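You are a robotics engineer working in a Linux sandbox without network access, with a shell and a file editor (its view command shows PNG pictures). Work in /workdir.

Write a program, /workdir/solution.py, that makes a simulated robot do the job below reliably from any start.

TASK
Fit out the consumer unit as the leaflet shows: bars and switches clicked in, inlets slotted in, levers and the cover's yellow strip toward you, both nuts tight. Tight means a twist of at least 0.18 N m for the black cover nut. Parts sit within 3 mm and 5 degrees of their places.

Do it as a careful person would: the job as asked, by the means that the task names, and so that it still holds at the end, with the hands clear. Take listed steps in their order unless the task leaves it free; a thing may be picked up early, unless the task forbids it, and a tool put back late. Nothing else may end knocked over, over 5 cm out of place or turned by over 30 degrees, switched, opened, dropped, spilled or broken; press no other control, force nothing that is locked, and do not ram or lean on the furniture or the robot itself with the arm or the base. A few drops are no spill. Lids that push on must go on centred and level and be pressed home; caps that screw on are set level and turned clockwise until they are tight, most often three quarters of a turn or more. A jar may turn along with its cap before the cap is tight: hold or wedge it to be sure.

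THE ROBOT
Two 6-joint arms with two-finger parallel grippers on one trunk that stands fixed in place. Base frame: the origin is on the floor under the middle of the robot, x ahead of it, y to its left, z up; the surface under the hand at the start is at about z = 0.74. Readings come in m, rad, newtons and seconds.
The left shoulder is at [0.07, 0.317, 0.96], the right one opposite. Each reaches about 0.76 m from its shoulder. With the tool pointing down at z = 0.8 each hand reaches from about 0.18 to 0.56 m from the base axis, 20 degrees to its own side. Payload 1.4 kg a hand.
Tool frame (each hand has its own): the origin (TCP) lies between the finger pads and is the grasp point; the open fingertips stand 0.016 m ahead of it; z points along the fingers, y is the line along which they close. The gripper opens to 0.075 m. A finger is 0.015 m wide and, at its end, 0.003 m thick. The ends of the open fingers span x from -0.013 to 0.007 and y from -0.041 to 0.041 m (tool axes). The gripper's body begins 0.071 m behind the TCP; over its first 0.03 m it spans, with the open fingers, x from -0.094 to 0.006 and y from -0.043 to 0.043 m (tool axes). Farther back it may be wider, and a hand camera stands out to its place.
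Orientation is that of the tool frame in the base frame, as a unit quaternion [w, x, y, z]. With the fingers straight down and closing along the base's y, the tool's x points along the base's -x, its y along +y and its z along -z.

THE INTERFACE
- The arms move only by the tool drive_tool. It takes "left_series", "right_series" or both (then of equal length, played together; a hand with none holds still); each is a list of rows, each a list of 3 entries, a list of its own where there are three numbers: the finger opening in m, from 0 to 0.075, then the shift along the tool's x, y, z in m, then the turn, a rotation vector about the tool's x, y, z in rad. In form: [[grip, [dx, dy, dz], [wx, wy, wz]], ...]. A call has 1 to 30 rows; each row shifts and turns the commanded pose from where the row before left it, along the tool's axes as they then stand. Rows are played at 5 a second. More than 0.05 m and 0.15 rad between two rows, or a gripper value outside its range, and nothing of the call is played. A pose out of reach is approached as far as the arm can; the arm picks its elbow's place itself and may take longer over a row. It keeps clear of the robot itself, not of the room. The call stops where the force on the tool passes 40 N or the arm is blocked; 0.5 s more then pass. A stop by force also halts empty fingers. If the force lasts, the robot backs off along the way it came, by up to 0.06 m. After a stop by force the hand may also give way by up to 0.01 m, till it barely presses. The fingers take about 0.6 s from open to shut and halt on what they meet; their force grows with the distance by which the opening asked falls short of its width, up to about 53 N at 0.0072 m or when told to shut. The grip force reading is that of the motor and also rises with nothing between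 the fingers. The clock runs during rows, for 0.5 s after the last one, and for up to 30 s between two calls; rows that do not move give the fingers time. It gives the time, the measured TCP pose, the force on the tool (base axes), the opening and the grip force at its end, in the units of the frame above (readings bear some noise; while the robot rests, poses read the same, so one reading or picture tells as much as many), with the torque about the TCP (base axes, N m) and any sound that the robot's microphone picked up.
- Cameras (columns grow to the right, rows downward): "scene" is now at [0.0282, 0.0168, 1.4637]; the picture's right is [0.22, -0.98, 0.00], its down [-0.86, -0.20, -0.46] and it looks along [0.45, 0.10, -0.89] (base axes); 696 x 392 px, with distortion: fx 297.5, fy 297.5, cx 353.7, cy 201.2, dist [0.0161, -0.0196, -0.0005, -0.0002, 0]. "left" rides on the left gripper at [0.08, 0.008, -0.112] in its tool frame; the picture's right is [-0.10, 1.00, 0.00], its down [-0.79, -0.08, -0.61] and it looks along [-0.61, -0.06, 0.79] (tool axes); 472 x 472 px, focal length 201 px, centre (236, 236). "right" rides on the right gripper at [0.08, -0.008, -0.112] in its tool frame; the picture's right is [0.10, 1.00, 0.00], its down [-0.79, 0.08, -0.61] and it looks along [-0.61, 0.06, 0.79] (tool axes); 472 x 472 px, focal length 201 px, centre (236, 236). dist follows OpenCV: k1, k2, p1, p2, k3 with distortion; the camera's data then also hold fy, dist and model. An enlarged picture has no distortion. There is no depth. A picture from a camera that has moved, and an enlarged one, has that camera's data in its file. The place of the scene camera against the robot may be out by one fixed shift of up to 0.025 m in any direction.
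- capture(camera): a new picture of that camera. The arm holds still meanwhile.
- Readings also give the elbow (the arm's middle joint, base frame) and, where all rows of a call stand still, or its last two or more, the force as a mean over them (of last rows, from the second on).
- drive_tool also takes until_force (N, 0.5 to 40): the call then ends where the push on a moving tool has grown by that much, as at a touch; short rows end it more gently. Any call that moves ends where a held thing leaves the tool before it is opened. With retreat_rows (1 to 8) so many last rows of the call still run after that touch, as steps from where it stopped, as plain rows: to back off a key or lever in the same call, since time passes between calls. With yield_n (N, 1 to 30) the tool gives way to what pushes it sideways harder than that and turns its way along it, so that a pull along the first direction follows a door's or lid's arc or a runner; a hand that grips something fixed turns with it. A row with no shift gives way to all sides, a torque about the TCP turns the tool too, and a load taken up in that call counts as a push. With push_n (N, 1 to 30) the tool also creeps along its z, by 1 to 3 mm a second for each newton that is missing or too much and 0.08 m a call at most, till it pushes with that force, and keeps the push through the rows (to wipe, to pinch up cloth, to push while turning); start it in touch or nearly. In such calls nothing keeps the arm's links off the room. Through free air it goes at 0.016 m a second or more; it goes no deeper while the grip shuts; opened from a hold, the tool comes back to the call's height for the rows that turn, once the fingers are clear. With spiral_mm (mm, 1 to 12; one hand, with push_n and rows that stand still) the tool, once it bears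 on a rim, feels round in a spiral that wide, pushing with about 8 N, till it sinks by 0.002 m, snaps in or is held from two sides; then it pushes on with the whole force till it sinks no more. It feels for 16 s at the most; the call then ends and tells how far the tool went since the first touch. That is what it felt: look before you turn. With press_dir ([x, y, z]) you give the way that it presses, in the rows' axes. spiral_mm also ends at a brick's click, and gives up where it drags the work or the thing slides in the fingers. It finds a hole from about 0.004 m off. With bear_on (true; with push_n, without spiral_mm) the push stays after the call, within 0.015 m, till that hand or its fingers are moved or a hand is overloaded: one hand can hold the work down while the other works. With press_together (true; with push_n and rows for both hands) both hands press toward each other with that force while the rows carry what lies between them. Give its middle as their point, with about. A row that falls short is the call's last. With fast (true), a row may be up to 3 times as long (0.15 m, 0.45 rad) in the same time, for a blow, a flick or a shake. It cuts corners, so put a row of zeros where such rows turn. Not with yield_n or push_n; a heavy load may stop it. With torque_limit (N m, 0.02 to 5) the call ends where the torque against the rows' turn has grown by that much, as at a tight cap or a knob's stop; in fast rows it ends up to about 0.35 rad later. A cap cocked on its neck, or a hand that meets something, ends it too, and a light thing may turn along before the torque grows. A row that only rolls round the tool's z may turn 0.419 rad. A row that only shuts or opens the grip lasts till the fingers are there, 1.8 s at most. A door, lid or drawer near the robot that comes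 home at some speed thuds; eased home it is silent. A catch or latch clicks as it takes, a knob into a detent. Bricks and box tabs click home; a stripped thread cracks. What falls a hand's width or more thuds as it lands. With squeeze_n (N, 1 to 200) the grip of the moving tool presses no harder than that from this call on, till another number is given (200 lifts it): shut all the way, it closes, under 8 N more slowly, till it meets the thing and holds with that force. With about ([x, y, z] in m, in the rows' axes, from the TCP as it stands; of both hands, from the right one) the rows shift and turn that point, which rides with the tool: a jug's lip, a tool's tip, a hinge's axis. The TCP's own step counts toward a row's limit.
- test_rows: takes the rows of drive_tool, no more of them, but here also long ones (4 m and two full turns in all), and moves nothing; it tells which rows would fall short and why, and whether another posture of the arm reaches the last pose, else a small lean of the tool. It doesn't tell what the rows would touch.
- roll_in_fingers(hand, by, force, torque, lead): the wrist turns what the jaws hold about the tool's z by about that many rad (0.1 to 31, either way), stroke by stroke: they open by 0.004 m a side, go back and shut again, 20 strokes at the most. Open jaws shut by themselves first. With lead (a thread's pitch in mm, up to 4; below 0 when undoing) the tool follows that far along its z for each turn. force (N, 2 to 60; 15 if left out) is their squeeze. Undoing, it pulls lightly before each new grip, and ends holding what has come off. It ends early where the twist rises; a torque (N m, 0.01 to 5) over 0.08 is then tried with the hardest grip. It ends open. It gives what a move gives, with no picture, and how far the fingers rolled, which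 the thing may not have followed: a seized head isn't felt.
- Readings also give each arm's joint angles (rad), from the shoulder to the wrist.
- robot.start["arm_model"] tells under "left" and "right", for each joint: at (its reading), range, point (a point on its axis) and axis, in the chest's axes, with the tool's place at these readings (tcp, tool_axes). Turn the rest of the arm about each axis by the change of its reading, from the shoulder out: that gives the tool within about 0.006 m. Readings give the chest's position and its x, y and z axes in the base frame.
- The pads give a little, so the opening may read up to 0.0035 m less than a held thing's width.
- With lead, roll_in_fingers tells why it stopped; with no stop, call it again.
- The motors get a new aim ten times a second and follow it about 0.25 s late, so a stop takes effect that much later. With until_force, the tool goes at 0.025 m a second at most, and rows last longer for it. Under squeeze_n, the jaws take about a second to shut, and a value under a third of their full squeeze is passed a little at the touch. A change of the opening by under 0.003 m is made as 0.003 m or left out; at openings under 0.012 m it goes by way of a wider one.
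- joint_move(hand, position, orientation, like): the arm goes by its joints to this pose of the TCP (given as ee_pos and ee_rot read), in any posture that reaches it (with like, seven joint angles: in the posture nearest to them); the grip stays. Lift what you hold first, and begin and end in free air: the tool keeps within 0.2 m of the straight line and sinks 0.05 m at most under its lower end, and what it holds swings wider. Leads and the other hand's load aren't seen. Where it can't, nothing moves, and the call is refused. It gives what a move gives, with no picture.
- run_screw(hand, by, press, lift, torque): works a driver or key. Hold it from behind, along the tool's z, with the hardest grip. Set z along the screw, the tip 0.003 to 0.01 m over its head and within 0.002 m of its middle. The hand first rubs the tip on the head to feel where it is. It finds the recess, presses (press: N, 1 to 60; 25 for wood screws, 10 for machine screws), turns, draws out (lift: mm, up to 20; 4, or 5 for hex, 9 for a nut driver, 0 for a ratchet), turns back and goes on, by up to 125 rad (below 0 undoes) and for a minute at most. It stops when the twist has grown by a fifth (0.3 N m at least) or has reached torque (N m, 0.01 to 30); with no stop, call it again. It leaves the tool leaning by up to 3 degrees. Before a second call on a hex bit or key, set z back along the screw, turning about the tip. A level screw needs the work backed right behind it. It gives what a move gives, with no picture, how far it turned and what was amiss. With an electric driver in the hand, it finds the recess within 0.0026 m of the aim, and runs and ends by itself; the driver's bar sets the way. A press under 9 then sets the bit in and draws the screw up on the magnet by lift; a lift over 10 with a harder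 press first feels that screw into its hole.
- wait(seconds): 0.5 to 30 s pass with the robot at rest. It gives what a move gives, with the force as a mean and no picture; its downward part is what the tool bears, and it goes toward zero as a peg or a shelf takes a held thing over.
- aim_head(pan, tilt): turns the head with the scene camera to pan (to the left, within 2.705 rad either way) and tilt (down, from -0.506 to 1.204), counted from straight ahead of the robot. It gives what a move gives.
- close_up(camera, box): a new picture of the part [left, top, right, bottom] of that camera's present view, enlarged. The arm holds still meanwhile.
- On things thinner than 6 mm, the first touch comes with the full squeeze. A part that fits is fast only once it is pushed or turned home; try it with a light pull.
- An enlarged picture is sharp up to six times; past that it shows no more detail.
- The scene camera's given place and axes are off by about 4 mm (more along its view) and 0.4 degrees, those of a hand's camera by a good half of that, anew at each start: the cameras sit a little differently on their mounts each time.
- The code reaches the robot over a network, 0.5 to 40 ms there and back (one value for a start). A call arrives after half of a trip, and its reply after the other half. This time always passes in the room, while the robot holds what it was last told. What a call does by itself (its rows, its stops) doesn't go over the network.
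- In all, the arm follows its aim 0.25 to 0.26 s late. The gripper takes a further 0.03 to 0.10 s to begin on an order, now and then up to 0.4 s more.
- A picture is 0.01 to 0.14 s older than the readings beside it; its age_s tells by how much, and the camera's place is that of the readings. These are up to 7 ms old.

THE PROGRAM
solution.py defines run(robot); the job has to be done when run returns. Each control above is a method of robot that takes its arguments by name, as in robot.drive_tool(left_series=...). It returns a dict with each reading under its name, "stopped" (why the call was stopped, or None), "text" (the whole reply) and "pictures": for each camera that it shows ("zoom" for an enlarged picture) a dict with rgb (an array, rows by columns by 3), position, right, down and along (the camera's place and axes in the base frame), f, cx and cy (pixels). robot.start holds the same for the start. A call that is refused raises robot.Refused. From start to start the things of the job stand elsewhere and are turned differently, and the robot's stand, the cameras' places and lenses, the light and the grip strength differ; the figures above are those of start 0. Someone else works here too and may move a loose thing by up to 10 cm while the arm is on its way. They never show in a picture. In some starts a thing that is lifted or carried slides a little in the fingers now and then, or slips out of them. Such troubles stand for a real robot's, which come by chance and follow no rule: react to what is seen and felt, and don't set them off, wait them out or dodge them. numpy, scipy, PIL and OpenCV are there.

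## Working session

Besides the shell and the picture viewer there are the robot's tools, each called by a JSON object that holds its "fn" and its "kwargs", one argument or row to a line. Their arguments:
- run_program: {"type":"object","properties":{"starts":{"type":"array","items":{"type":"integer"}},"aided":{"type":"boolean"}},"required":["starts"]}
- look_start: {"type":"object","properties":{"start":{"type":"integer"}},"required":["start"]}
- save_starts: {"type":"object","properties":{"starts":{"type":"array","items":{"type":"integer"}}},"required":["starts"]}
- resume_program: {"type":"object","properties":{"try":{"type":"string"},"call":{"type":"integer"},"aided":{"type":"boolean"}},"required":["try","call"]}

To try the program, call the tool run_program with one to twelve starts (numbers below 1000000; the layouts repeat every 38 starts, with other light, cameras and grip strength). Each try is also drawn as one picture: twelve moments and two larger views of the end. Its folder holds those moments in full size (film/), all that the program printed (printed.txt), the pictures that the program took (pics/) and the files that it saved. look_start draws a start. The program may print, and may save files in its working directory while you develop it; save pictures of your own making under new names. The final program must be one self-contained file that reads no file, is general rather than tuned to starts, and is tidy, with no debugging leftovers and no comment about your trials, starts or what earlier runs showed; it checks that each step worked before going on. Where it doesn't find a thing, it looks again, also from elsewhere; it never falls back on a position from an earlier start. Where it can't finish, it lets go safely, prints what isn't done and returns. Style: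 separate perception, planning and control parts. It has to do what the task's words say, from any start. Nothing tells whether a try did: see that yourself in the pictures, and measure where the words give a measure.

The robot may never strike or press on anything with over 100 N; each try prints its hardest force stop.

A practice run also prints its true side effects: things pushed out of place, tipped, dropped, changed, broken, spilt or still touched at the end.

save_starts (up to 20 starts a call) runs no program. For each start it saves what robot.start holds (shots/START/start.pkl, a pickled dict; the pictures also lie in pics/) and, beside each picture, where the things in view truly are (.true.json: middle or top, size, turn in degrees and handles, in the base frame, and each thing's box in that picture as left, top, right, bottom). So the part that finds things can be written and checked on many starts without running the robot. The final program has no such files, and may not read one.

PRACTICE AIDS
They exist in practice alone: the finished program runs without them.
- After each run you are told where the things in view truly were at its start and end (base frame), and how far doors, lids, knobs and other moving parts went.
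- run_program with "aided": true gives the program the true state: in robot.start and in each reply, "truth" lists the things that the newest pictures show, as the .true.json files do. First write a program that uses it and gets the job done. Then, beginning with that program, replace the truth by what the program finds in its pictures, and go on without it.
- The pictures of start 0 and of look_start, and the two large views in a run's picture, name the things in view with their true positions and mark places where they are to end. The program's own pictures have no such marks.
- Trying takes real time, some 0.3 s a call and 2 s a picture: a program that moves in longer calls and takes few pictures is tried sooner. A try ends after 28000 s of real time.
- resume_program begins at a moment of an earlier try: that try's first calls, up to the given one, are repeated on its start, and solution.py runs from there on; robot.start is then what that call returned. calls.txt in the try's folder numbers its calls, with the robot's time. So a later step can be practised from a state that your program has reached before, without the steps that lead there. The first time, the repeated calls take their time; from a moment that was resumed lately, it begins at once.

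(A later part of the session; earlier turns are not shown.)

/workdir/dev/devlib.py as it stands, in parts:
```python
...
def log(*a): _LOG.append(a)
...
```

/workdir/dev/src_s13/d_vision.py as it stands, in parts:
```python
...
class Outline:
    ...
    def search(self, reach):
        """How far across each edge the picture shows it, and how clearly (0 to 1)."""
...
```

View /tmp/m.png

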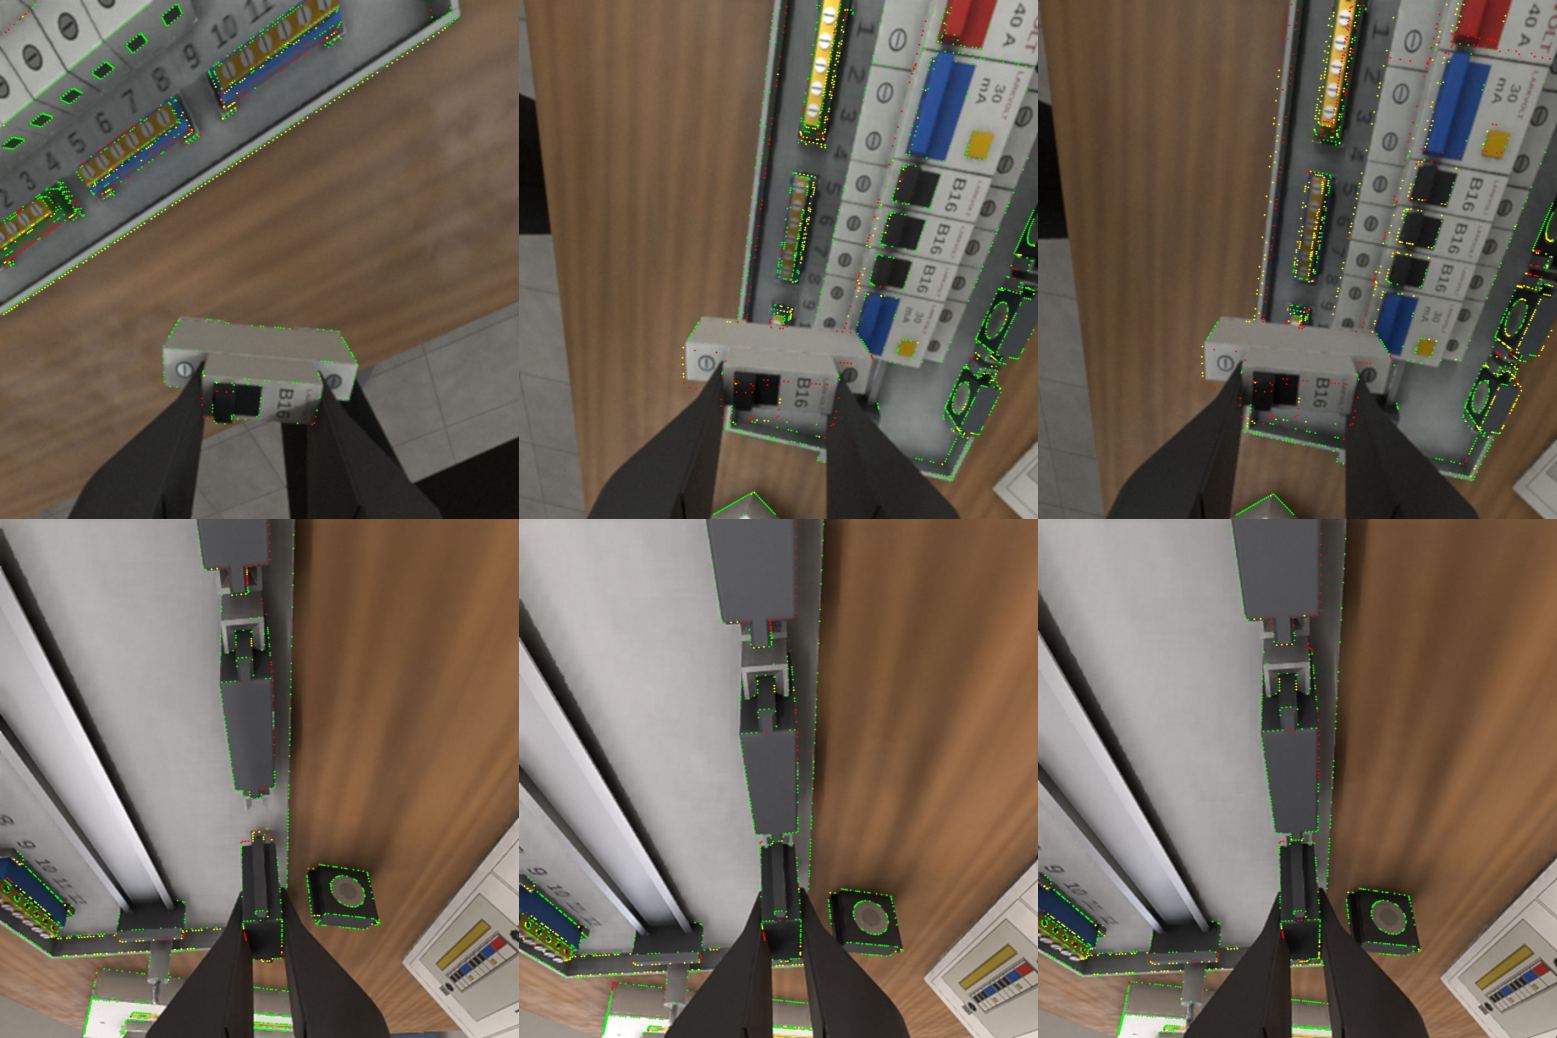

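```bash
cd /workdir/dev && cat > an29.py <<'EOF'
import glob,re,collections,sys
kind=sys.argv[1]; C=collections.Counter()
for f in sorted(glob.glob('/workdir/runs/%s*/log.txt'%sys.argv[2])+glob.glob('/workdir/runs/05*/log.txt')):
    cur=None; ev=[]
    for l in open(f):
        if '(part' in l and ' call ' in l:
            cur=[l.split(']')[1].strip()] if ' final ' in l and l.split()[1]==kind else None
            if cur: ev.append(cur)
        elif cur and '  seen ' in l: cur.append(' '.join(re.search(r'\[(.*?)\]',l).group(1).split()[:3]))
    for e in ev:
        C[len(e)-1]+=1
        if len(e)>3: print(f.split('/')[3],' '.join(e[0].split()[:1]+e[0].split()[4:6]),' | '.join(e[1:]))
print(sorted(C.items()))
EOF
python3 an29.py inlet '04[3-9]'
```

```text
043_start68 right 20 14.80 -3.0 2.6 22.3 | -3.0 2.5 22.9 | -2.7 -0.3 22.8 | 0.7 -0.0 13.3
044_start72 left 15 14.80 -4.4 -3.7 24.4 | -0.7 0.4 22.1 | -4.7 -4.1 24.1 | -1.0 -0.0 14.3
044_start72 left 30 14.80 2.6 5.3 28.6 | 2.6 1.7 29.1 | 3.5 1.4 29.0 | -7.1 0.1 10.2 | 3.7 1.1 26.0 | 4.3 0.1 26.5
045_start110 left 5 14.80 2.9 1.6 23.9 | 4.4 3.4 23.9 | 4.4 2.4 23.8 | 4.3 2.5 23.8 | 0.7 -0.1 14.6
045_start110 left 15 14.80 -3.5 -3.7 24.0 | -3.5 -2.9 23.9 | -3.4 -3.7 23.8 | -1.2 0.3 23.8 | -3.1 -1.4 23.6 | -3.3 -2.0 23.5
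045_start86 right 25 14.80 6.5 4.3 24.3 | -7.0 1.2 24.4 | 3.6 5.6 25.5 | -2.7 -0.1 16.7
049_start110 left 35 14.80 4.0 2.0 24.3 | -1.3 -0.7 21.7 | -1.2 -1.1 21.8 | -1.2 -1.0 22.0 | -1.1 -0.4 22.8 | -1.2 -1.1 22.1
049_start81 right 25 14.80 -0.6 2.2 23.2 | -0.9 1.9 22.7 | -0.4 0.3 13.9
050_start107 left 45 44.00 -0.6 2.6 23.4 | -0.5 2.4 23.6 | 0.7 0.2 20.9
050_start148 left 25 14.80 -1.7 -0.4 21.6 | -1.4 -0.5 21.9 | 3.9 5.5 24.2 | -1.4 -0.8 22.3 | -1.6 -0.5 22.2 | -1.5 -0.6 22.0
[(1, 133), (2, 21), (3, 2), (4, 3), (5, 1), (6, 4)]
```

```bash
cd /workdir/dev; ls; wc -l src/*; cat build.sh; cat final.py
```

```text
_e.py
an10.py
an11.py
an12.py
an13.py
an14.py
an15.py
an16.py
an17.py
an18.py
an19.py
an20.py
an21.py
an22.py
an23.py
an24.py
an25.py
an26.py
an27.py
an28.py
an29.py
an4.py
an5.py
an6.py
an7.py
an8.py
an9.py
build.sh
cal1.py
cal2.py
cal3.py
cal4.py
cal5.py
devlib.py
ed.py
exp1.py
exp10.py
exp11.py
exp12.py
exp13.py
exp2.py
exp20.py
exp21.py
exp22.py
exp3.py
exp4.py
exp5.py
exp6.py
exp7.py
exp8.py
exp9.py
explib.py
f1.py
far.py
final.py
final_v1.py
fitmodel.py
fm1.py
fm2.py
fm3.py
fm4.py
lg.sh
mkworlds.py
mont.py
mv.sh
nt.sh
off.py
open_unit.py
p1.py
p2.py
p3.py
p4.py
par.json
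part.sh
pmodels.py
res.sh
sc1.py
sc2.py
sm.py
src
src_s10
src_s11
src_s12
src_s13
src_s6
src_s7
src_s8
src_s9
t1.py
t10.py
t11.py
t12.py
t2.py
t3.py
t4.py
t5.py
t6.py
t7.py
t8.py
t9.py
truth.py
util.py
v1.py
v2.py
why.py
why2.py
   192 src/a_geom.py
   112 src/b_shapes.py
   119 src/c_models.py
   279 src/d_vision.py
   315 src/e_detect.py
   136 src/f_track.py
   104 src/g_world.py
   517 src/h_plan.py
   291 src/i_arm.py
   596 src/j_job.py
  2661 total
#!/bin/bash
# usage: build.sh [exp file]   (dev build with logging)
cd /workdir; cat dev/src/*.py dev/devlib.py ${1:+dev/$1} > solution.py; python3 -m py_compile solution.py; rm -rf __pycache__
# builds the tidy solution.py: drops the dev-only lines
import glob,re,ast,sys
s=''.join(open(f).read() for f in sorted(glob.glob('/workdir/dev/src/*.py')))
s=''.join(l for l in s.splitlines(True) if not re.match(r'\s*(if [^:]*: )?(say|log|show|checkpoint)\(|\s*body\.q =',l))
out=sys.argv[1] if len(sys.argv)>1 else '/workdir/solution.py'
open(out,'w').write(s)
t=ast.parse(s)
import builtins,collections
names=collections.Counter(re.findall(r'[A-Za-z_]\w*',re.sub(r'""".*?"""|#[^\n]*','',s,flags=re.S)))
defs=[n.name for n in ast.walk(t) if isinstance(n,(ast.FunctionDef,ast.ClassDef))]+[n.id for n in ast.walk(t) if isinstance(n,ast.Name) and isinstance(n.ctx,ast.Store)]+[n.attr for n in ast.walk(t) if isinstance(n,ast.Attribute) and isinstance(n.ctx,ast.Store)]
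print('used once:',sorted({d for d in defs if names[d]==1}))
stored=set(defs)|{a.arg for a in ast.walk(t) if isinstance(a,ast.arg)}|{(a.asname or a.name) for a in ast.walk(t) if isinstance(a,ast.alias)}|{h.name for h in ast.walk(t) if isinstance(h,ast.ExceptHandler)}
print('undefined:',sorted({n.id for n in ast.walk(t) if isinstance(n,ast.Name)}-stored-set(dir(builtins))))
for f in ast.walk(t):
    if isinstance(f,ast.FunctionDef):
        st={n.id for n in ast.walk(f) if isinstance(n,ast.Name) and isinstance(n.ctx,ast.Store)}|{a.arg for a in f.args.args}
        un=st-{n.id for n in ast.walk(f) if isinstance(n,ast.Name) and isinstance(n.ctx,ast.Load)}-{'_','self'}
        if un: print('unused in',f.name,un)
loaded={n.attr for n in ast.walk(t) if isinstance(n,ast.Attribute) and isinstance(n.ctx,ast.Load)}
print('attrs never read:',sorted({n.attr for n in ast.walk(t) if isinstance(n,ast.Attribute) and isinstance(n.ctx,ast.Store)}-loaded))
print(len(s.splitlines()),'lines; over 130:',sum(len(l)>130 for l in s.splitlines()))
```

```bash
cd /workdir/dev; cat src/j_job.py | head -320
```

```text
# ======================================================================================
# Control: the job
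# ======================================================================================

Step = collections.namedtuple("Step", "name kind place mouth")  # mouth: the height at which it meets its guides


def leaflet_steps():
    """The parts in the leaflet's order, with their places in the unit's frame."""
    rows = [(kind, (x, BAR_Y, FLOOR), 6) for kind, x in zip(("earth bar", "neutral bar", "neutral bar"), BAR_X)]
    rows += [("inlet", (x, INLET_Y, FLOOR), 23.3) for x in INLET_X]
    used = 0
    for kind in ["main switch"] + (["leakage switch"] + ["breaker"] * 3) * 2:
        modules = 2 if kind in WIDE_SWITCHES else 1
        rows.append((kind, ((used + modules / 2 - 6) * PITCH, 0, RAIL_SEAT), 5.5))
        used += modules
    rows += [("cover", (0, 0, COVER_SEAT), STUD_FREE)]
    rows += [("nut", (side * POST_X, 0, THREAD_START), STUD_TOP - THREAD_START) for side in SIDES]
    return [Step("%s (part %d)" % (kind, k + 1), kind, pose(np.array(place) * MM), mouth * MM)
            for k, (kind, place, mouth) in enumerate(rows)]


class Job:
    PARKED = (115 * DEG, 0.05, 0.2, 1.3, 0, 0)
    READY = (-0.5, 0.05, 0.3, 1.2, 0, 0)
    NUT_SQUEEZE, NUT_TORQUE = 36, 0.45  # with this squeeze the fingers slip before the thread can strip

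    def __init__(self, robot):
        self.robot, self.steps = robot, leaflet_steps()
        self.arms = {hand: Arm(robot, hand) for hand in HANDS}
        self.arm = self.head = self.world = self.planner = self.taken = None
        self.steps_done = self.snaps_before_part = self.unheard_latches = 0

    def begin(self):
        """Takes the arms out of the view, finds the things and gets to know both hands."""
        for arm in self.arms.values():
            arm.jump(self.posture(arm, self.PARKED))
        kinds = [step.kind for step in self.steps]
        for pan in (0, -0.15, 0.15):
            self.head = Head(self.robot, pan)
            picture = self.head.picture()
            world = World(*survey(picture, kinds), kinds)
            if world.of_kind("unit"):
                break
        else:
            raise Trouble("the consumer unit cannot be seen")
        self.world, self.head.T = world, picture.T
        say("survey", len(self.world.bodies), keep(picture, Outline(picture, self.world.bodies)))
        if self.missing():
            self.find_in(Finder(picture))
        self.planner = Planner(self.world, {hand: arm.model for hand, arm in self.arms.items()})
        for hand in HANDS[::-1]:
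            self.get_to_know(hand)
        self.search_with_hands(picture)

    @staticmethod
    def posture(arm, left_angles):
        return np.array(left_angles) * (1 if arm.hand == "left" else (-1, 1, 1, 1, -1, -1))

    def use(self, hand):
        """Makes this hand the working one; the other keeps out of the way."""
        if self.arm and self.arm.hand != hand:
            self.travel(self.posture(self.arm, self.PARKED))
            self.arm.adrift = True  # a stop of the other arm changes this one's command, too
        self.arm = self.arms.get(hand)

    def get_to_know(self, hand):
        """Finds where a hand truly is, from postures that are far apart."""
        self.use(hand)
        arm = self.arm
        self.travel(self.posture(arm, self.READY))
        arm.find_own_fingers()
        marks = [apply(body.T, body.shape.points[:int(150 * body.shape.radius)])
                 for body in self.world.bodies if body.kind != "leaflet"]
        postures = []
        for bounds, count in ((Router.ALL_OVER, 40), (Router.STRETCHED, 15)):
            sample, in_view = self.router(arm).viewpoints(arm.mount, np.vstack(marks), bounds)
            postures += list(sample[(in_view > 0).sum(1) > 25][:count])
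        for _ in range(min(12, len(postures) - 1)):
            doubts = arm.model.shift_doubts(postures)
            if doubts.max() < 2.7 * MM:
                break
            self.travel(postures.pop(np.argmax(np.log(doubts) - 0.1 * np.abs(np.array(postures) - arm.q).sum(1))))
            arm.look(self.world, wide=True)
            say("  bend", arm.kinematics.bend(arm.q), doubts.max() / MM, arm.model.values[42:] * 1e3)
        if not postures or np.median(arm.model.shift_doubts(postures)) > 2.7 * MM:
            raise Trouble("the %s hand's camera does not show the things where they should be" % hand)

    def router(self, arm):
        load = apply(arm.hold, arm.held.shape.points[:150]) if arm.held else np.zeros((0, 3))
        return Router(self.world, arm.model, max(arm.opening, arm.grip), load)

    def travel(self, q):
        arm = self.arm
        if arm.adrift:
            with contextlib.suppress(self.robot.Refused):
                arm.jump(arm.q)
        way = self.router(arm).way(arm.q, q)
        if way is None:
            raise Trouble("there is no free way for the %s arm" % arm.hand)
        arm.follow(way)

    def look(self, target=None):
        return self.arm.look(self.world, target)

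    def missing(self):
        return self.world.missing(arm.held for arm in self.arms.values() if arm.held)

    def find_in(self, finder, occluders=()):
        found = finder.find(self.missing(), self.world.bodies + list(occluders), thorough=True)
        say("  found", [(b.kind, b.middle / MM, b.T[2, :3], b.q) for b in found], keep(finder.picture, Outline(finder.picture, self.world.bodies + found)))
        self.world.bodies += found
        sort_wide_switches(self.world.loose())

    def search_with_hands(self, scene, views=8):
        """Looks for missing things with the hands' cameras, in the likeliest places first."""
        spots, weights = self.world.hiding_places(scene)
        for _ in range(views):
            if not self.missing():
                break
            options = []
            for arm in self.arms.values():
                postures, in_view = self.router(arm).viewpoints(arm.mount, spots, Router.ALL_OVER, 600)
                cameras = (arm.model.rough_chain(postures)[2] @ arm.mount)[:, None, :3, 3]
                past_trunk = cameras[..., 0] > 0.25
                worth = (in_view * past_trunk * unit(cameras - spots)[..., 2] ** 3) @ weights * (1.5 if arm is self.arm else 1)
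                options.append((worth.max(), arm.hand, postures[worth.argmax()]))
            _, hand, posture = max(options, key=lambda option: option[0])
            self.use(hand)
            self.travel(posture)
            picture = self.look().picture
            self.find_in(Finder(picture, picture.T[:2, 3] - 0.35, picture.T[:2, 3] + 0.35), self.arm.fingers())
            weights[picture.holds(picture.project(spots))] *= 0.6
            weights[self.world.spots_in_view(picture, spots)] *= 0.3
        self.world.lost_at = []

    def take_stock(self):
        """Checks all things on the table anew and searches for those that are missing."""
        self.use(None)
        picture = self.head.picture()
        self.world.review(picture)
        self.find_in(Finder(picture))
        self.search_with_hands(picture)

    def shun(self, tool):
        """Notes that the working hand has failed at this pose, so that the next try differs."""
        self.planner.shunned.append((self.arm.hand, tool))

    def look_around(self, target=None):
        """Looks with the hand's and the scene camera before the hand goes down."""
        fit = self.look(target)
        for picture in [fit.picture] * fit.good + [self.head.picture(2, 1)]:
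            self.world.notice_gaps(picture, self.arm.fingers() + [self.arm.held] * bool(self.arm.held))
        if self.world.lost_at and self.missing():
            raise Trouble("a %s is no longer where it was" % self.missing()[0])
        if fit.bad:
            self.shun(raised(self.arm.pose, -Planner.LIFT))
            raise Trouble("the %s hand's camera does not show the things where they should be" % self.arm.hand)
        return fit

    def carry(self, *poses, **options):
        """Brings the held thing through these poses."""
        self.arm.move(*(T @ inv(self.arm.hold) for T in poses), **options)

    def off(self, T):
        """Where the held thing is in the frame of a pose."""
        return (inv(T) @ self.arm.held_pose)[:3, 3]

    def identify(self, body, fit):
        """Makes sure of a loose thing's place, and of a switch's kind and side; tells whether these were as known."""
        kind, T = body.kind, body.T
        others = near(body, self.world.bodies) + self.arm.fingers()
        if kind in SWITCHES and 0.35 < fit.support(body)[0] < 0.65:
            read_lever(fit.picture, body, others)
        if fit.support(body)[0] < 0.65 and refit_resting(fit.picture, body, others) < 0.55:
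            self.world.miss(body)
            self.find_in(Finder(fit.picture, body.middle[:2] - 0.2, body.middle[:2] + 0.2), self.arm.fingers())
            if self.missing():
                self.shun(raised(self.arm.pose, -Planner.LIFT))
                raise Trouble("the %s is not where it should be" % kind)
            self.world.lost_at = []
            return False
        if kind in SWITCHES:
            read_lever(fit.picture, body, others)
            sort_wide_switches(self.world.loose())
        return body.kind == kind and gap(body.T, T)[1] < 1

    def close_on(self, body, move):
        """Shuts the fingers on a thing; gives the tool's due pose, or None if it has to be planned anew."""
        body.T = move.source
        self.use(move.hand)
        arm = self.arm
        arm.grip = opening_for(move.width, move.skew)
        self.travel(arm.joints_for(raised(move.pick, Planner.LIFT)))
        if not self.identify(body, self.look_around(body)):
            return None
        deeper = 4 * MM * unit(move.pick[:3, 2] * (1, 1, 0)) * (move.aim == "drag")
        grasp = inv(move.source) @ move.pick
        arm.move(raised(body.T @ grasp, 0.035), body.T @ grasp)
        for _ in range(2):
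            self.look(body)
            say("  at", err(body.T @ grasp, arm.pose))
            if gap(arm.pose, body.T @ grasp)[0] > 1.5 * MM:
                arm.move(body.T @ grasp)
            if gap(arm.pose, body.T @ grasp)[0] < 4 * MM:
                if deeper.any():
                    arm.move(shifted(body.T @ grasp, deeper), touching=True)
                arm.set_grip(0)
                return body.T @ grasp
        self.shun(move.pick)
        raise Trouble("the fingers did not get round the %s" % body.kind)

    def drag(self, body, move):
        """Pulls a thing along the table, and finds it again."""
        arm, shift = self.arm, (move.place - move.pick)[:3, 3]
        say("  drag", arm.opening / MM, shift / MM, arm.kinematics.bend(arm.q))
        if arm.opening > move.width - 6 * MM:
            arm.move(shifted(arm.pose, shift + 2 * MM * EZ), speed=0.2, touching=True)
            body.T = shifted(body.T, shift)
        else:
            self.shun(move.pick)
        arm.set_grip(max(arm.opening + FINGER_GAP, opening_for(move.width, move.skew)))
        arm.move(raised(arm.pose, Planner.LIFT))
        self.identify(body, self.look(body))

    def lift(self, body, move, due):
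        """Lifts a thing that the fingers have shut on."""
        arm = self.arm
        if not -4 * MM < arm.opening - move.width < 2 * MM + 0.017 * abs(move.skew):
            self.shun(move.pick)
            say("  opening", arm.opening / MM)
            arm.set_grip(max(arm.opening + 2 * FINGER_GAP, opening_for(move.width, move.skew)))
            raise Trouble("the fingers did not close on the %s" % body.kind)
        self.world.bodies = [other for other in self.world.bodies if other is not body]
        self.taken = move
        miss = inv(arm.pose) @ due
        grasp = grasps_of(body.kind).T[move.grasp[1:]]
        body.T = arm.pose @ pose(miss[:3, 3] * (1, 0, 1), rot(rotvec(miss) * EY)) @ inv(grasp)
        arm.take(body)
        clear = shifted(arm.pose, self.world.way_out(body))
        arm.move(clear, raised(clear, Planner.LIFT))
        if move.skew:  # the fingers may or may not have turned it
            arm.choose_hold(between(arm.hold, inv(move.pick) @ move.source, (0, 1, 0.5)))
        self.look()
        say("  hold", err(np.eye(4), arm.hold @ grasp), arm.opening / MM, 'w', arm.lag.values[-1])

    def let_go(self, room=FINGER_GAP):
        arm, body = self.arm, self.arm.held
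        body.T = arm.held_pose
        arm.set_grip(arm.opening + 2 * room)
        arm.take(None)
        self.world.bodies.append(body)
        arm.move(raised(arm.pose, Planner.LIFT))

    def set_down(self, move):
        arm, body = self.arm, self.arm.held
        self.travel(arm.joints_for(raised(move.place, Planner.LIFT)))
        if body.kind == "cover":  # it hides the table from the cameras
            self.look()
        else:
            self.look_around()
        T = move.place @ arm.hold
        T = raised(T, TABLE_Z - MM - apply(T, body.shape.corners)[..., 2].min())
        self.carry(T, touching=True)
        say("  down", err(T, arm.held_pose), 'w', arm.lag.values[-1])
        self.let_go()
        settled = turned(move.target, rotvec(body.T @ inv(move.target)) * EZ)
        body.T = shifted(settled, (body.middle - apply(settled, body.shape.middle)) * (1, 1, 0))
        fit = self.look(body)
        say("  rests", fit.support(body))
        self.identify(body, fit)

    def hover(self, T, tolerance):
        """Brings the held thing to a pose in free air, as exactly as the joints allow."""
        for _ in range(3):
            self.carry(raised(T, 0.7 * (self.arm.held_pose - T)[2, 3]), T)
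            say("  hover", err(T, self.arm.held_pose))
            if np.abs(self.off(T)[:2]).max() < tolerance:
                break
        if np.linalg.norm(self.off(T)) > 15 * MM:
            raise Trouble("something is in the way of the %s" % self.arm.held.kind)

    def mount(self, step, move):
        arm, body, seat = self.arm, self.arm.held, move.target
        aside = self.world.unit.T[:3, 0] * 3.5 * MM * (body.kind in SWITCHES)
        self.travel(arm.joints_for(shifted(seat @ inv(arm.hold), 2 * aside + Planner.LIFT * EZ)))
        self.look()
        self.carry(shifted(seat, aside + max(0.035, step.mouth + 0.015) * EZ))
        picture = self.look().picture
        if body.kind in SWITCHES and not lever_as_due(picture, Body(body.kind, arm.held_pose), arm.fingers()):
            raise Trouble("the held switch's lever has the wrong side or colour")
        self.snaps_before_part = self.snaps()
        checkpoint(self, "hover", step, move)
        drop = (seat - self.world.unit.T @ step.place)[2, 3] * (step.kind not in SWITCHES)
        if not self.insert(step._replace(mouth=max(step.mouth - drop, 0)), seat):
            self.shun(move.place)
            raise Trouble("the %s does not go into its place" % body.kind)
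        self.let_go(FINGER_GAP + 0.06 * abs(seat[2, 1]))
        body.T, body.fixed = self.world.unit.T @ step.place, True
        if not self.sits(body, body.T):
            self.count_as_loose(body)
            raise Trouble("the %s has not stayed in its place" % body.kind)

    def count_as_loose(self, body):
        """Finds out how a part lies that is not in its seat."""
        body.fixed = False
        picture = self.look().picture
        support = refit_tumbled(picture, body, near(body, self.world.bodies) + self.arm.fingers())
        say("  tumbled", support, err(self.world.unit.T, body.T), keep(picture, Outline(picture, [body], self.world.others(body))))
        if support < 0.55:
            self.world.lose(body)

    def snaps(self):
        return sum(arm.snaps for arm in self.arms.values())

    def close_latches(self, part):
        """Presses on the last parts until as many latches have been heard to take as there are parts."""
        parts = [body for body in self.world.bodies if body.fixed and body.kind in LATCHING]
```

```bash
cd /workdir/dev; cat src/j_job.py | tail -n +321
```

```text
        def lacking():
            return len(parts) - self.snaps() + sum(arm.pops for arm in self.arms.values())

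        for body in parts[:-5:-1]:
            if lacking() > self.unheard_latches:
                self.press_home(body)
            if self.snaps() == self.snaps_before_part:
                self.count_as_loose(part)
                raise Trouble("the %s does not click in" % part.kind)
        self.unheard_latches = lacking()
        say("  latches lacking", lacking())

    def press_home(self, body):
        """Presses on the middle of a part with the shut fingers, clear of its lever and button."""
        spot = (0, 0, 26) if body.kind in BARS else (0, 1, 66.4)
        plan = self.planner.poke(apply(body.T, np.array(spot) * MM))
        if plan:
            hand, tool = plan
            self.use(hand)
            self.arm.grip, snaps = 0, self.snaps()
            self.travel(self.arm.joints_for(raised(tool, 0.04)))
            self.look()
            say("  poke", hand, 'tilt %.0f' % (np.arccos(-tool[2, 2]) / DEG))
            self.arm.move(raised(tool, 0.015), tool, touching=True)
            self.press_until_snap(snaps, 2 * PAD)
            self.arm.move(raised(tool, 0.04))

    def proud(self, seat):
        """How far the higher end of the held thing is above its seat."""
        half = self.arm.held.shape.high[0]
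        return apply(inv(seat) @ self.arm.held_pose, np.outer(SIDES, half * EX))[:, 2].max()

    def sits(self, body, seat):
        """Whether the hand's camera shows a thing in its seat, and not rather some way above it."""
        picture, twin = self.look().picture, Body(body.kind, seat)
        others, seated, high = near(body, self.world.bodies) + self.arm.fingers(), 0, 0
        for twin.T in (raised(seat, height * MM) for height in (0, 5, 10, 20)):
            freedom = Freedom([twin], twin.middle, (0.4 * MM, 0.4 * MM, 2 * MM))
            support = Fit([picture], [twin], [freedom], others, (8, 5, 3)).support()[0]
            if twin.T[2, 3] - seat[2, 3] < 3 * MM:
                seated = max(seated, support)
            else:
                high = max(high, support)
        say("  sits", seated, high)
        return seated > max(0.25 if body.kind == "inlet" else 0.52, high - 0.15)

    def insert(self, step, seat):
        """Tries to bring the held thing home from above; later tries aim against the misses and ever farther aside."""
        misses = np.zeros(3)
        for count in range(14 if step.kind in ("nut", "cover") else 6):
            aim = rot(2.4 * count * EZ) @ EX * 0.45 * MM * np.sqrt(count) - misses / (count + 1)
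            snaps = self.snaps()
            self.lower_into_mouth(step, raised(seat @ pose(aim), step.mouth))
            say("  seen", err(seat, self.arm.held_pose), "bend", self.arm.kinematics.bend(self.arm.q))
            misses += 0.7 * np.clip(self.off(seat) - aim, -5 * MM, 5 * MM) * (1, 1, 0)
            if self.click_in(seat, snaps) if step.kind in LATCHING else self.slide_in(step, seat):
                return True
            self.carry(raised(seat, step.mouth + 12 * MM))
            self.look()
        return False

    def lower_into_mouth(self, step, T):
        if step.kind == "inlet":
            self.rock_in(T)
        else:
            self.hover(raised(T, 5 * MM), 1.2 * MM if step.kind in LATCHING else 0.8 * MM)
            self.carry(raised(T, -7 * MM), speed=0.1, touching=True)
        self.look()

    def click_in(self, seat, snaps_before):
        """Presses the held part on until it snaps; a leaning one is only laid on, as it would jump the rail."""
        snapped = self.snaps() > snaps_before
        if np.abs(self.off(seat)[:2]).max() > (6 if snapped else 2.7) * MM or self.proud(seat) > 8 * MM:
            return False
        if not snapped and seat[2, 1] > 0.02:
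            return self.proud(seat) < 3 * MM and self.off(seat)[1] > -1.5 * MM
        if not snapped:
            self.press_until_snap(snaps_before, PAD)
        return self.snaps() > snaps_before

    def slide_in(self, step, seat):
        """Lowers the held part to its seat if its guides have taken it; an inlet may drop the last bit."""
        if np.abs(self.off(seat)[:2]).max() > 4.5 * MM or self.proud(seat) > max(step.mouth - 2 * MM, 2.5 * MM):
            return False
        for depth in (2 * MM, 8 * MM):
            self.carry(raised(seat, -depth), speed=0.15, touching=True)
            say("  seat", err(seat, self.arm.held_pose))
            if self.proud(seat) < 2.5 * MM:
                return True
        return step.kind == "inlet" and self.proud(seat) < step.mouth - 8 * MM

    def rock_in(self, T):
        """Dips one end of an inlet into its guide, leans it against that, and lets the other end follow."""
        def way(side):
            stages = ((-1.7, 11, 12), (-1.7, 0, 12), (3, -1, 12), (3, -4, 0), (0, -9, 0))  # mm out, mm up, degrees
            return np.array([T @ pose((side * x * MM, 0, z * MM), rot(side * angle * DEG * EY)) for x, z, angle in stages])

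        def ease(poses):
            tool = poses[0] @ inv(self.arm.hold)
            return min(self.arm.model.reach(tool)[1], 0.2) - 0.4 * tool[2, 2]

        above, *rest = max(map(way, SIDES), key=ease)
        self.hover(above, 1.2 * MM)
        self.carry(*rest, speed=0.15, touching=True)

    def press_until_snap(self, snaps_before, point):
        """Bears down ever harder at a point of the tool, and eases off again."""
        arm, start = self.arm, self.arm.command
        try:
            for _ in range(8):
                if self.snaps() > snaps_before or np.linalg.norm(arm.force) > 32:
                    break
                arm.push(-5 * EZ, point)
            say("  pressed", 5 * _, arm.force, self.snaps() > snaps_before)
            arm.send(np.linspace(arm.command, start, 5)[1:])
        except Trouble:  # a stop takes the load off by itself
            if arm.slipped:
                raise

    def tighten(self, nut):
        """Turns a nut down to the cover, until it sinks no more but stops the hand or makes the fingers slip."""
        plan = self.planner.stroke(nut)
        if not plan:
            raise Trouble("no hand can turn the nut")
        hand, stroke = plan
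        say("stroke", hand, len(stroke), 'tilt %.0f' % (np.arccos(-stroke[0, 2, 2]) / DEG))
        self.use(hand)
        self.arm.grip = 2 * (nut.shape.high[0] + FINGER_GAP)
        self.travel(self.arm.joints_for(raised(nut.T @ stroke[0], Planner.LIFT)))
        self.look()
        self.arm.move(nut.T @ stroke[0])
        mark, idle = np.inf, 0  # the last height that was a gain, and the turns made in vain since
        while idle < 4:
            height = self.nut_height(nut)
            if height < mark - 0.35 * MM:
                mark, idle = height, 0
            if idle > 1.1 and height < 2.2 * MM:
                self.arm.move(raised(self.arm.pose, Planner.LIFT))
                return
            turns, stopped = self.turn_once(nut, stroke)
            idle += max(turns, 0.3 * stopped, 0.05)
        raise Trouble("the nut does not get tight")

    def nut_height(self, nut):
        """Measures how far a nut on its stud is above the cover."""
        picture, others = self.look().picture, self.world.others(nut) + self.arm.fingers()
        Fit([picture], [nut], [Freedom([nut], nut.middle, (0, 0, 3 * MM))], others, (12, 6, 3))
        return nut.T[2, 3] - self.world.unit.T[2, 3] - (COVER_SEAT + COVER_TOP) * MM

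    def turn_once(self, nut, stroke):
        """Grips, turns, lets go and goes back; gives the turns made, and whether the nut stopped them."""
        arm, ajar = self.arm, self.arm.grip
        arm.set_grip(0, squeeze_n=self.NUT_SQUEEZE)
        try:
            if not 0.02 < arm.opening < 0.028:
                raise Trouble("the fingers did not close on the nut")
            stopped = arm.twist(raised(nut.T, -1.5 * MM) @ stroke, self.NUT_TORQUE)
            done = np.argmin([gap(arm.pose, T)[1] for T in nut.T @ stroke])
            say("  twist", stopped, done, 'h', (nut.T[2, 3] - self.world.unit.T[2, 3]) / MM - COVER_SEAT - COVER_TOP, err(nut.T @ stroke[done], arm.pose), arm.force, arm.reply[arm.hand + "_ft_torque"][2], arm.opening / MM)
        finally:
            arm.set_grip(ajar, squeeze_n=200)
        arm.move(*nut.T @ stroke[done::-1], speed=1.1)
        return done / 24, stopped

    def choose(self, step):
        """The thing to move next, and how: the cheapest part for the step, or what has to give way to it."""
        place, planner = self.world.unit.T @ step.place, self.planner
        options = [(move, body) for body in self.world.loose(step.kind) if (move := planner.next_move(body, place))]
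        if not options:
            raise Trouble("no %s is within reach" % step.kind)
        move, body = min(options, key=lambda option: option[0].cost)
        for other in planner.hemmed_in(body, place) if move.aim == "mount" else ():
            if rescue := planner.next_move(other):
                move, body = rescue, other
        keep = {}
        while move and move.blockers:
            keep[body] = move
            body = move.blockers[0]
            move = planner.next_move(body, None, keep)
        if not move:
            raise Trouble("a %s is in the way" % body.kind)
        return body, move

    def back_off(self):
        """Notes what has slipped out of the fingers, and raises the hand from the work."""
        arm = self.arm
        if arm and arm.held and (arm.slipped or arm.opening < 3 * MM):
            arm.held.T = arm.held_pose
            self.world.lose(arm.held)
            arm.take(None)
            arm.set_grip(arm.opening + 2 * FINGER_GAP)
        if arm and arm.pose[2, 3] < TABLE_Z + 0.11:
            arm.move(raised(arm.pose, Planner.LIFT))

    def empty_hands(self):
        """Puts what is held on a free spot, or else back where it was taken."""
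        for arm in self.arms.values():
            if arm.held:
                self.use(arm.hand)
                last = self.taken
                back = last._replace(place=last.pick, target=last.source)
                self.set_down(self.planner.first_move(Body(arm.held.kind, last.source), grasp=last.grasp) or back)

    def recover(self):
        """Gets back to empty hands and a known table."""
        self.back_off()
        if not self.missing():
            self.empty_hands()
        self.take_stock()
        self.empty_hands()

    def fetch(self, step):
        """Makes the next move that brings a part toward a step's place."""
        body, move = self.choose(step)
        say(step.name, "call", self.robot.n, body.kind, body.middle / MM, move.hand, move.cost, move.aim.replace("mount", "final"), 'tilt %.0f' % (np.arccos(-move.pick[2, 2]) / DEG), move.width / MM, 'skew %.0f lean %.0f' % (abs(move.skew) / DEG, move.target[2, 1] / DEG * (move.aim == "mount")))
        due = self.close_on(body, move)
        if due is not None and move.aim == "drag":
            self.drag(body, move)
        elif due is not None:
            self.lift(body, move, due)
            if move.aim == "mount":
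                self.mount(step, move)
            else:
                self.set_down(move)

    def advance(self, step):
        """Does the next thing that a step needs; tells whether the step is done."""
        checkpoint(self, "move", step)
        part = self.world.part_for(step)
        if not part:
            self.fetch(step)
        elif step.kind in LATCHING:
            self.close_latches(part)
        elif step.kind == "nut":
            self.tighten(part)
        return bool(part)

    def do(self, step):
        """Advances a step until it is done, and recovers from what goes wrong on the way."""
        reason, troubled = "it takes too many moves", False
        for _ in range(18):
            try:
                if troubled:
                    self.recover()
                    troubled = False
                if self.advance(step):
                    self.steps_done += 1
                    return
            except Trouble as trouble:
                say("TROUBLE", trouble); count_trouble(step)
                reason, troubled = str(trouble), True
                print("Setback at the %s: %s." % (step.name, reason))
        raise Trouble(reason)

    def finish(self):
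        """Leaves the hands empty and clear of the work, and tells what is not done."""
        for action in (self.back_off, self.empty_hands, lambda: self.use(None)) * 2:
            with contextlib.suppress(Trouble, self.robot.Refused):
                action()
        undone = [step.name for step in self.steps[self.steps_done:]]
        undone += ["%d latch(es) not heard to click" % self.unheard_latches] * (self.unheard_latches > 0)
        undone += ["putting down the " + arm.held.kind for arm in self.arms.values() if arm.held]
        print("Not done: %s." % ", ".join(undone) if undone else "The consumer unit is fitted out.")


def run(robot):
    job = Job(robot)
    try:
        job.begin()
        for step in job.steps:
            job.do(step)
    except (Trouble, robot.Refused) as trouble:
        print("Stopping: %s." % trouble)
    finally:
        job.finish()
```

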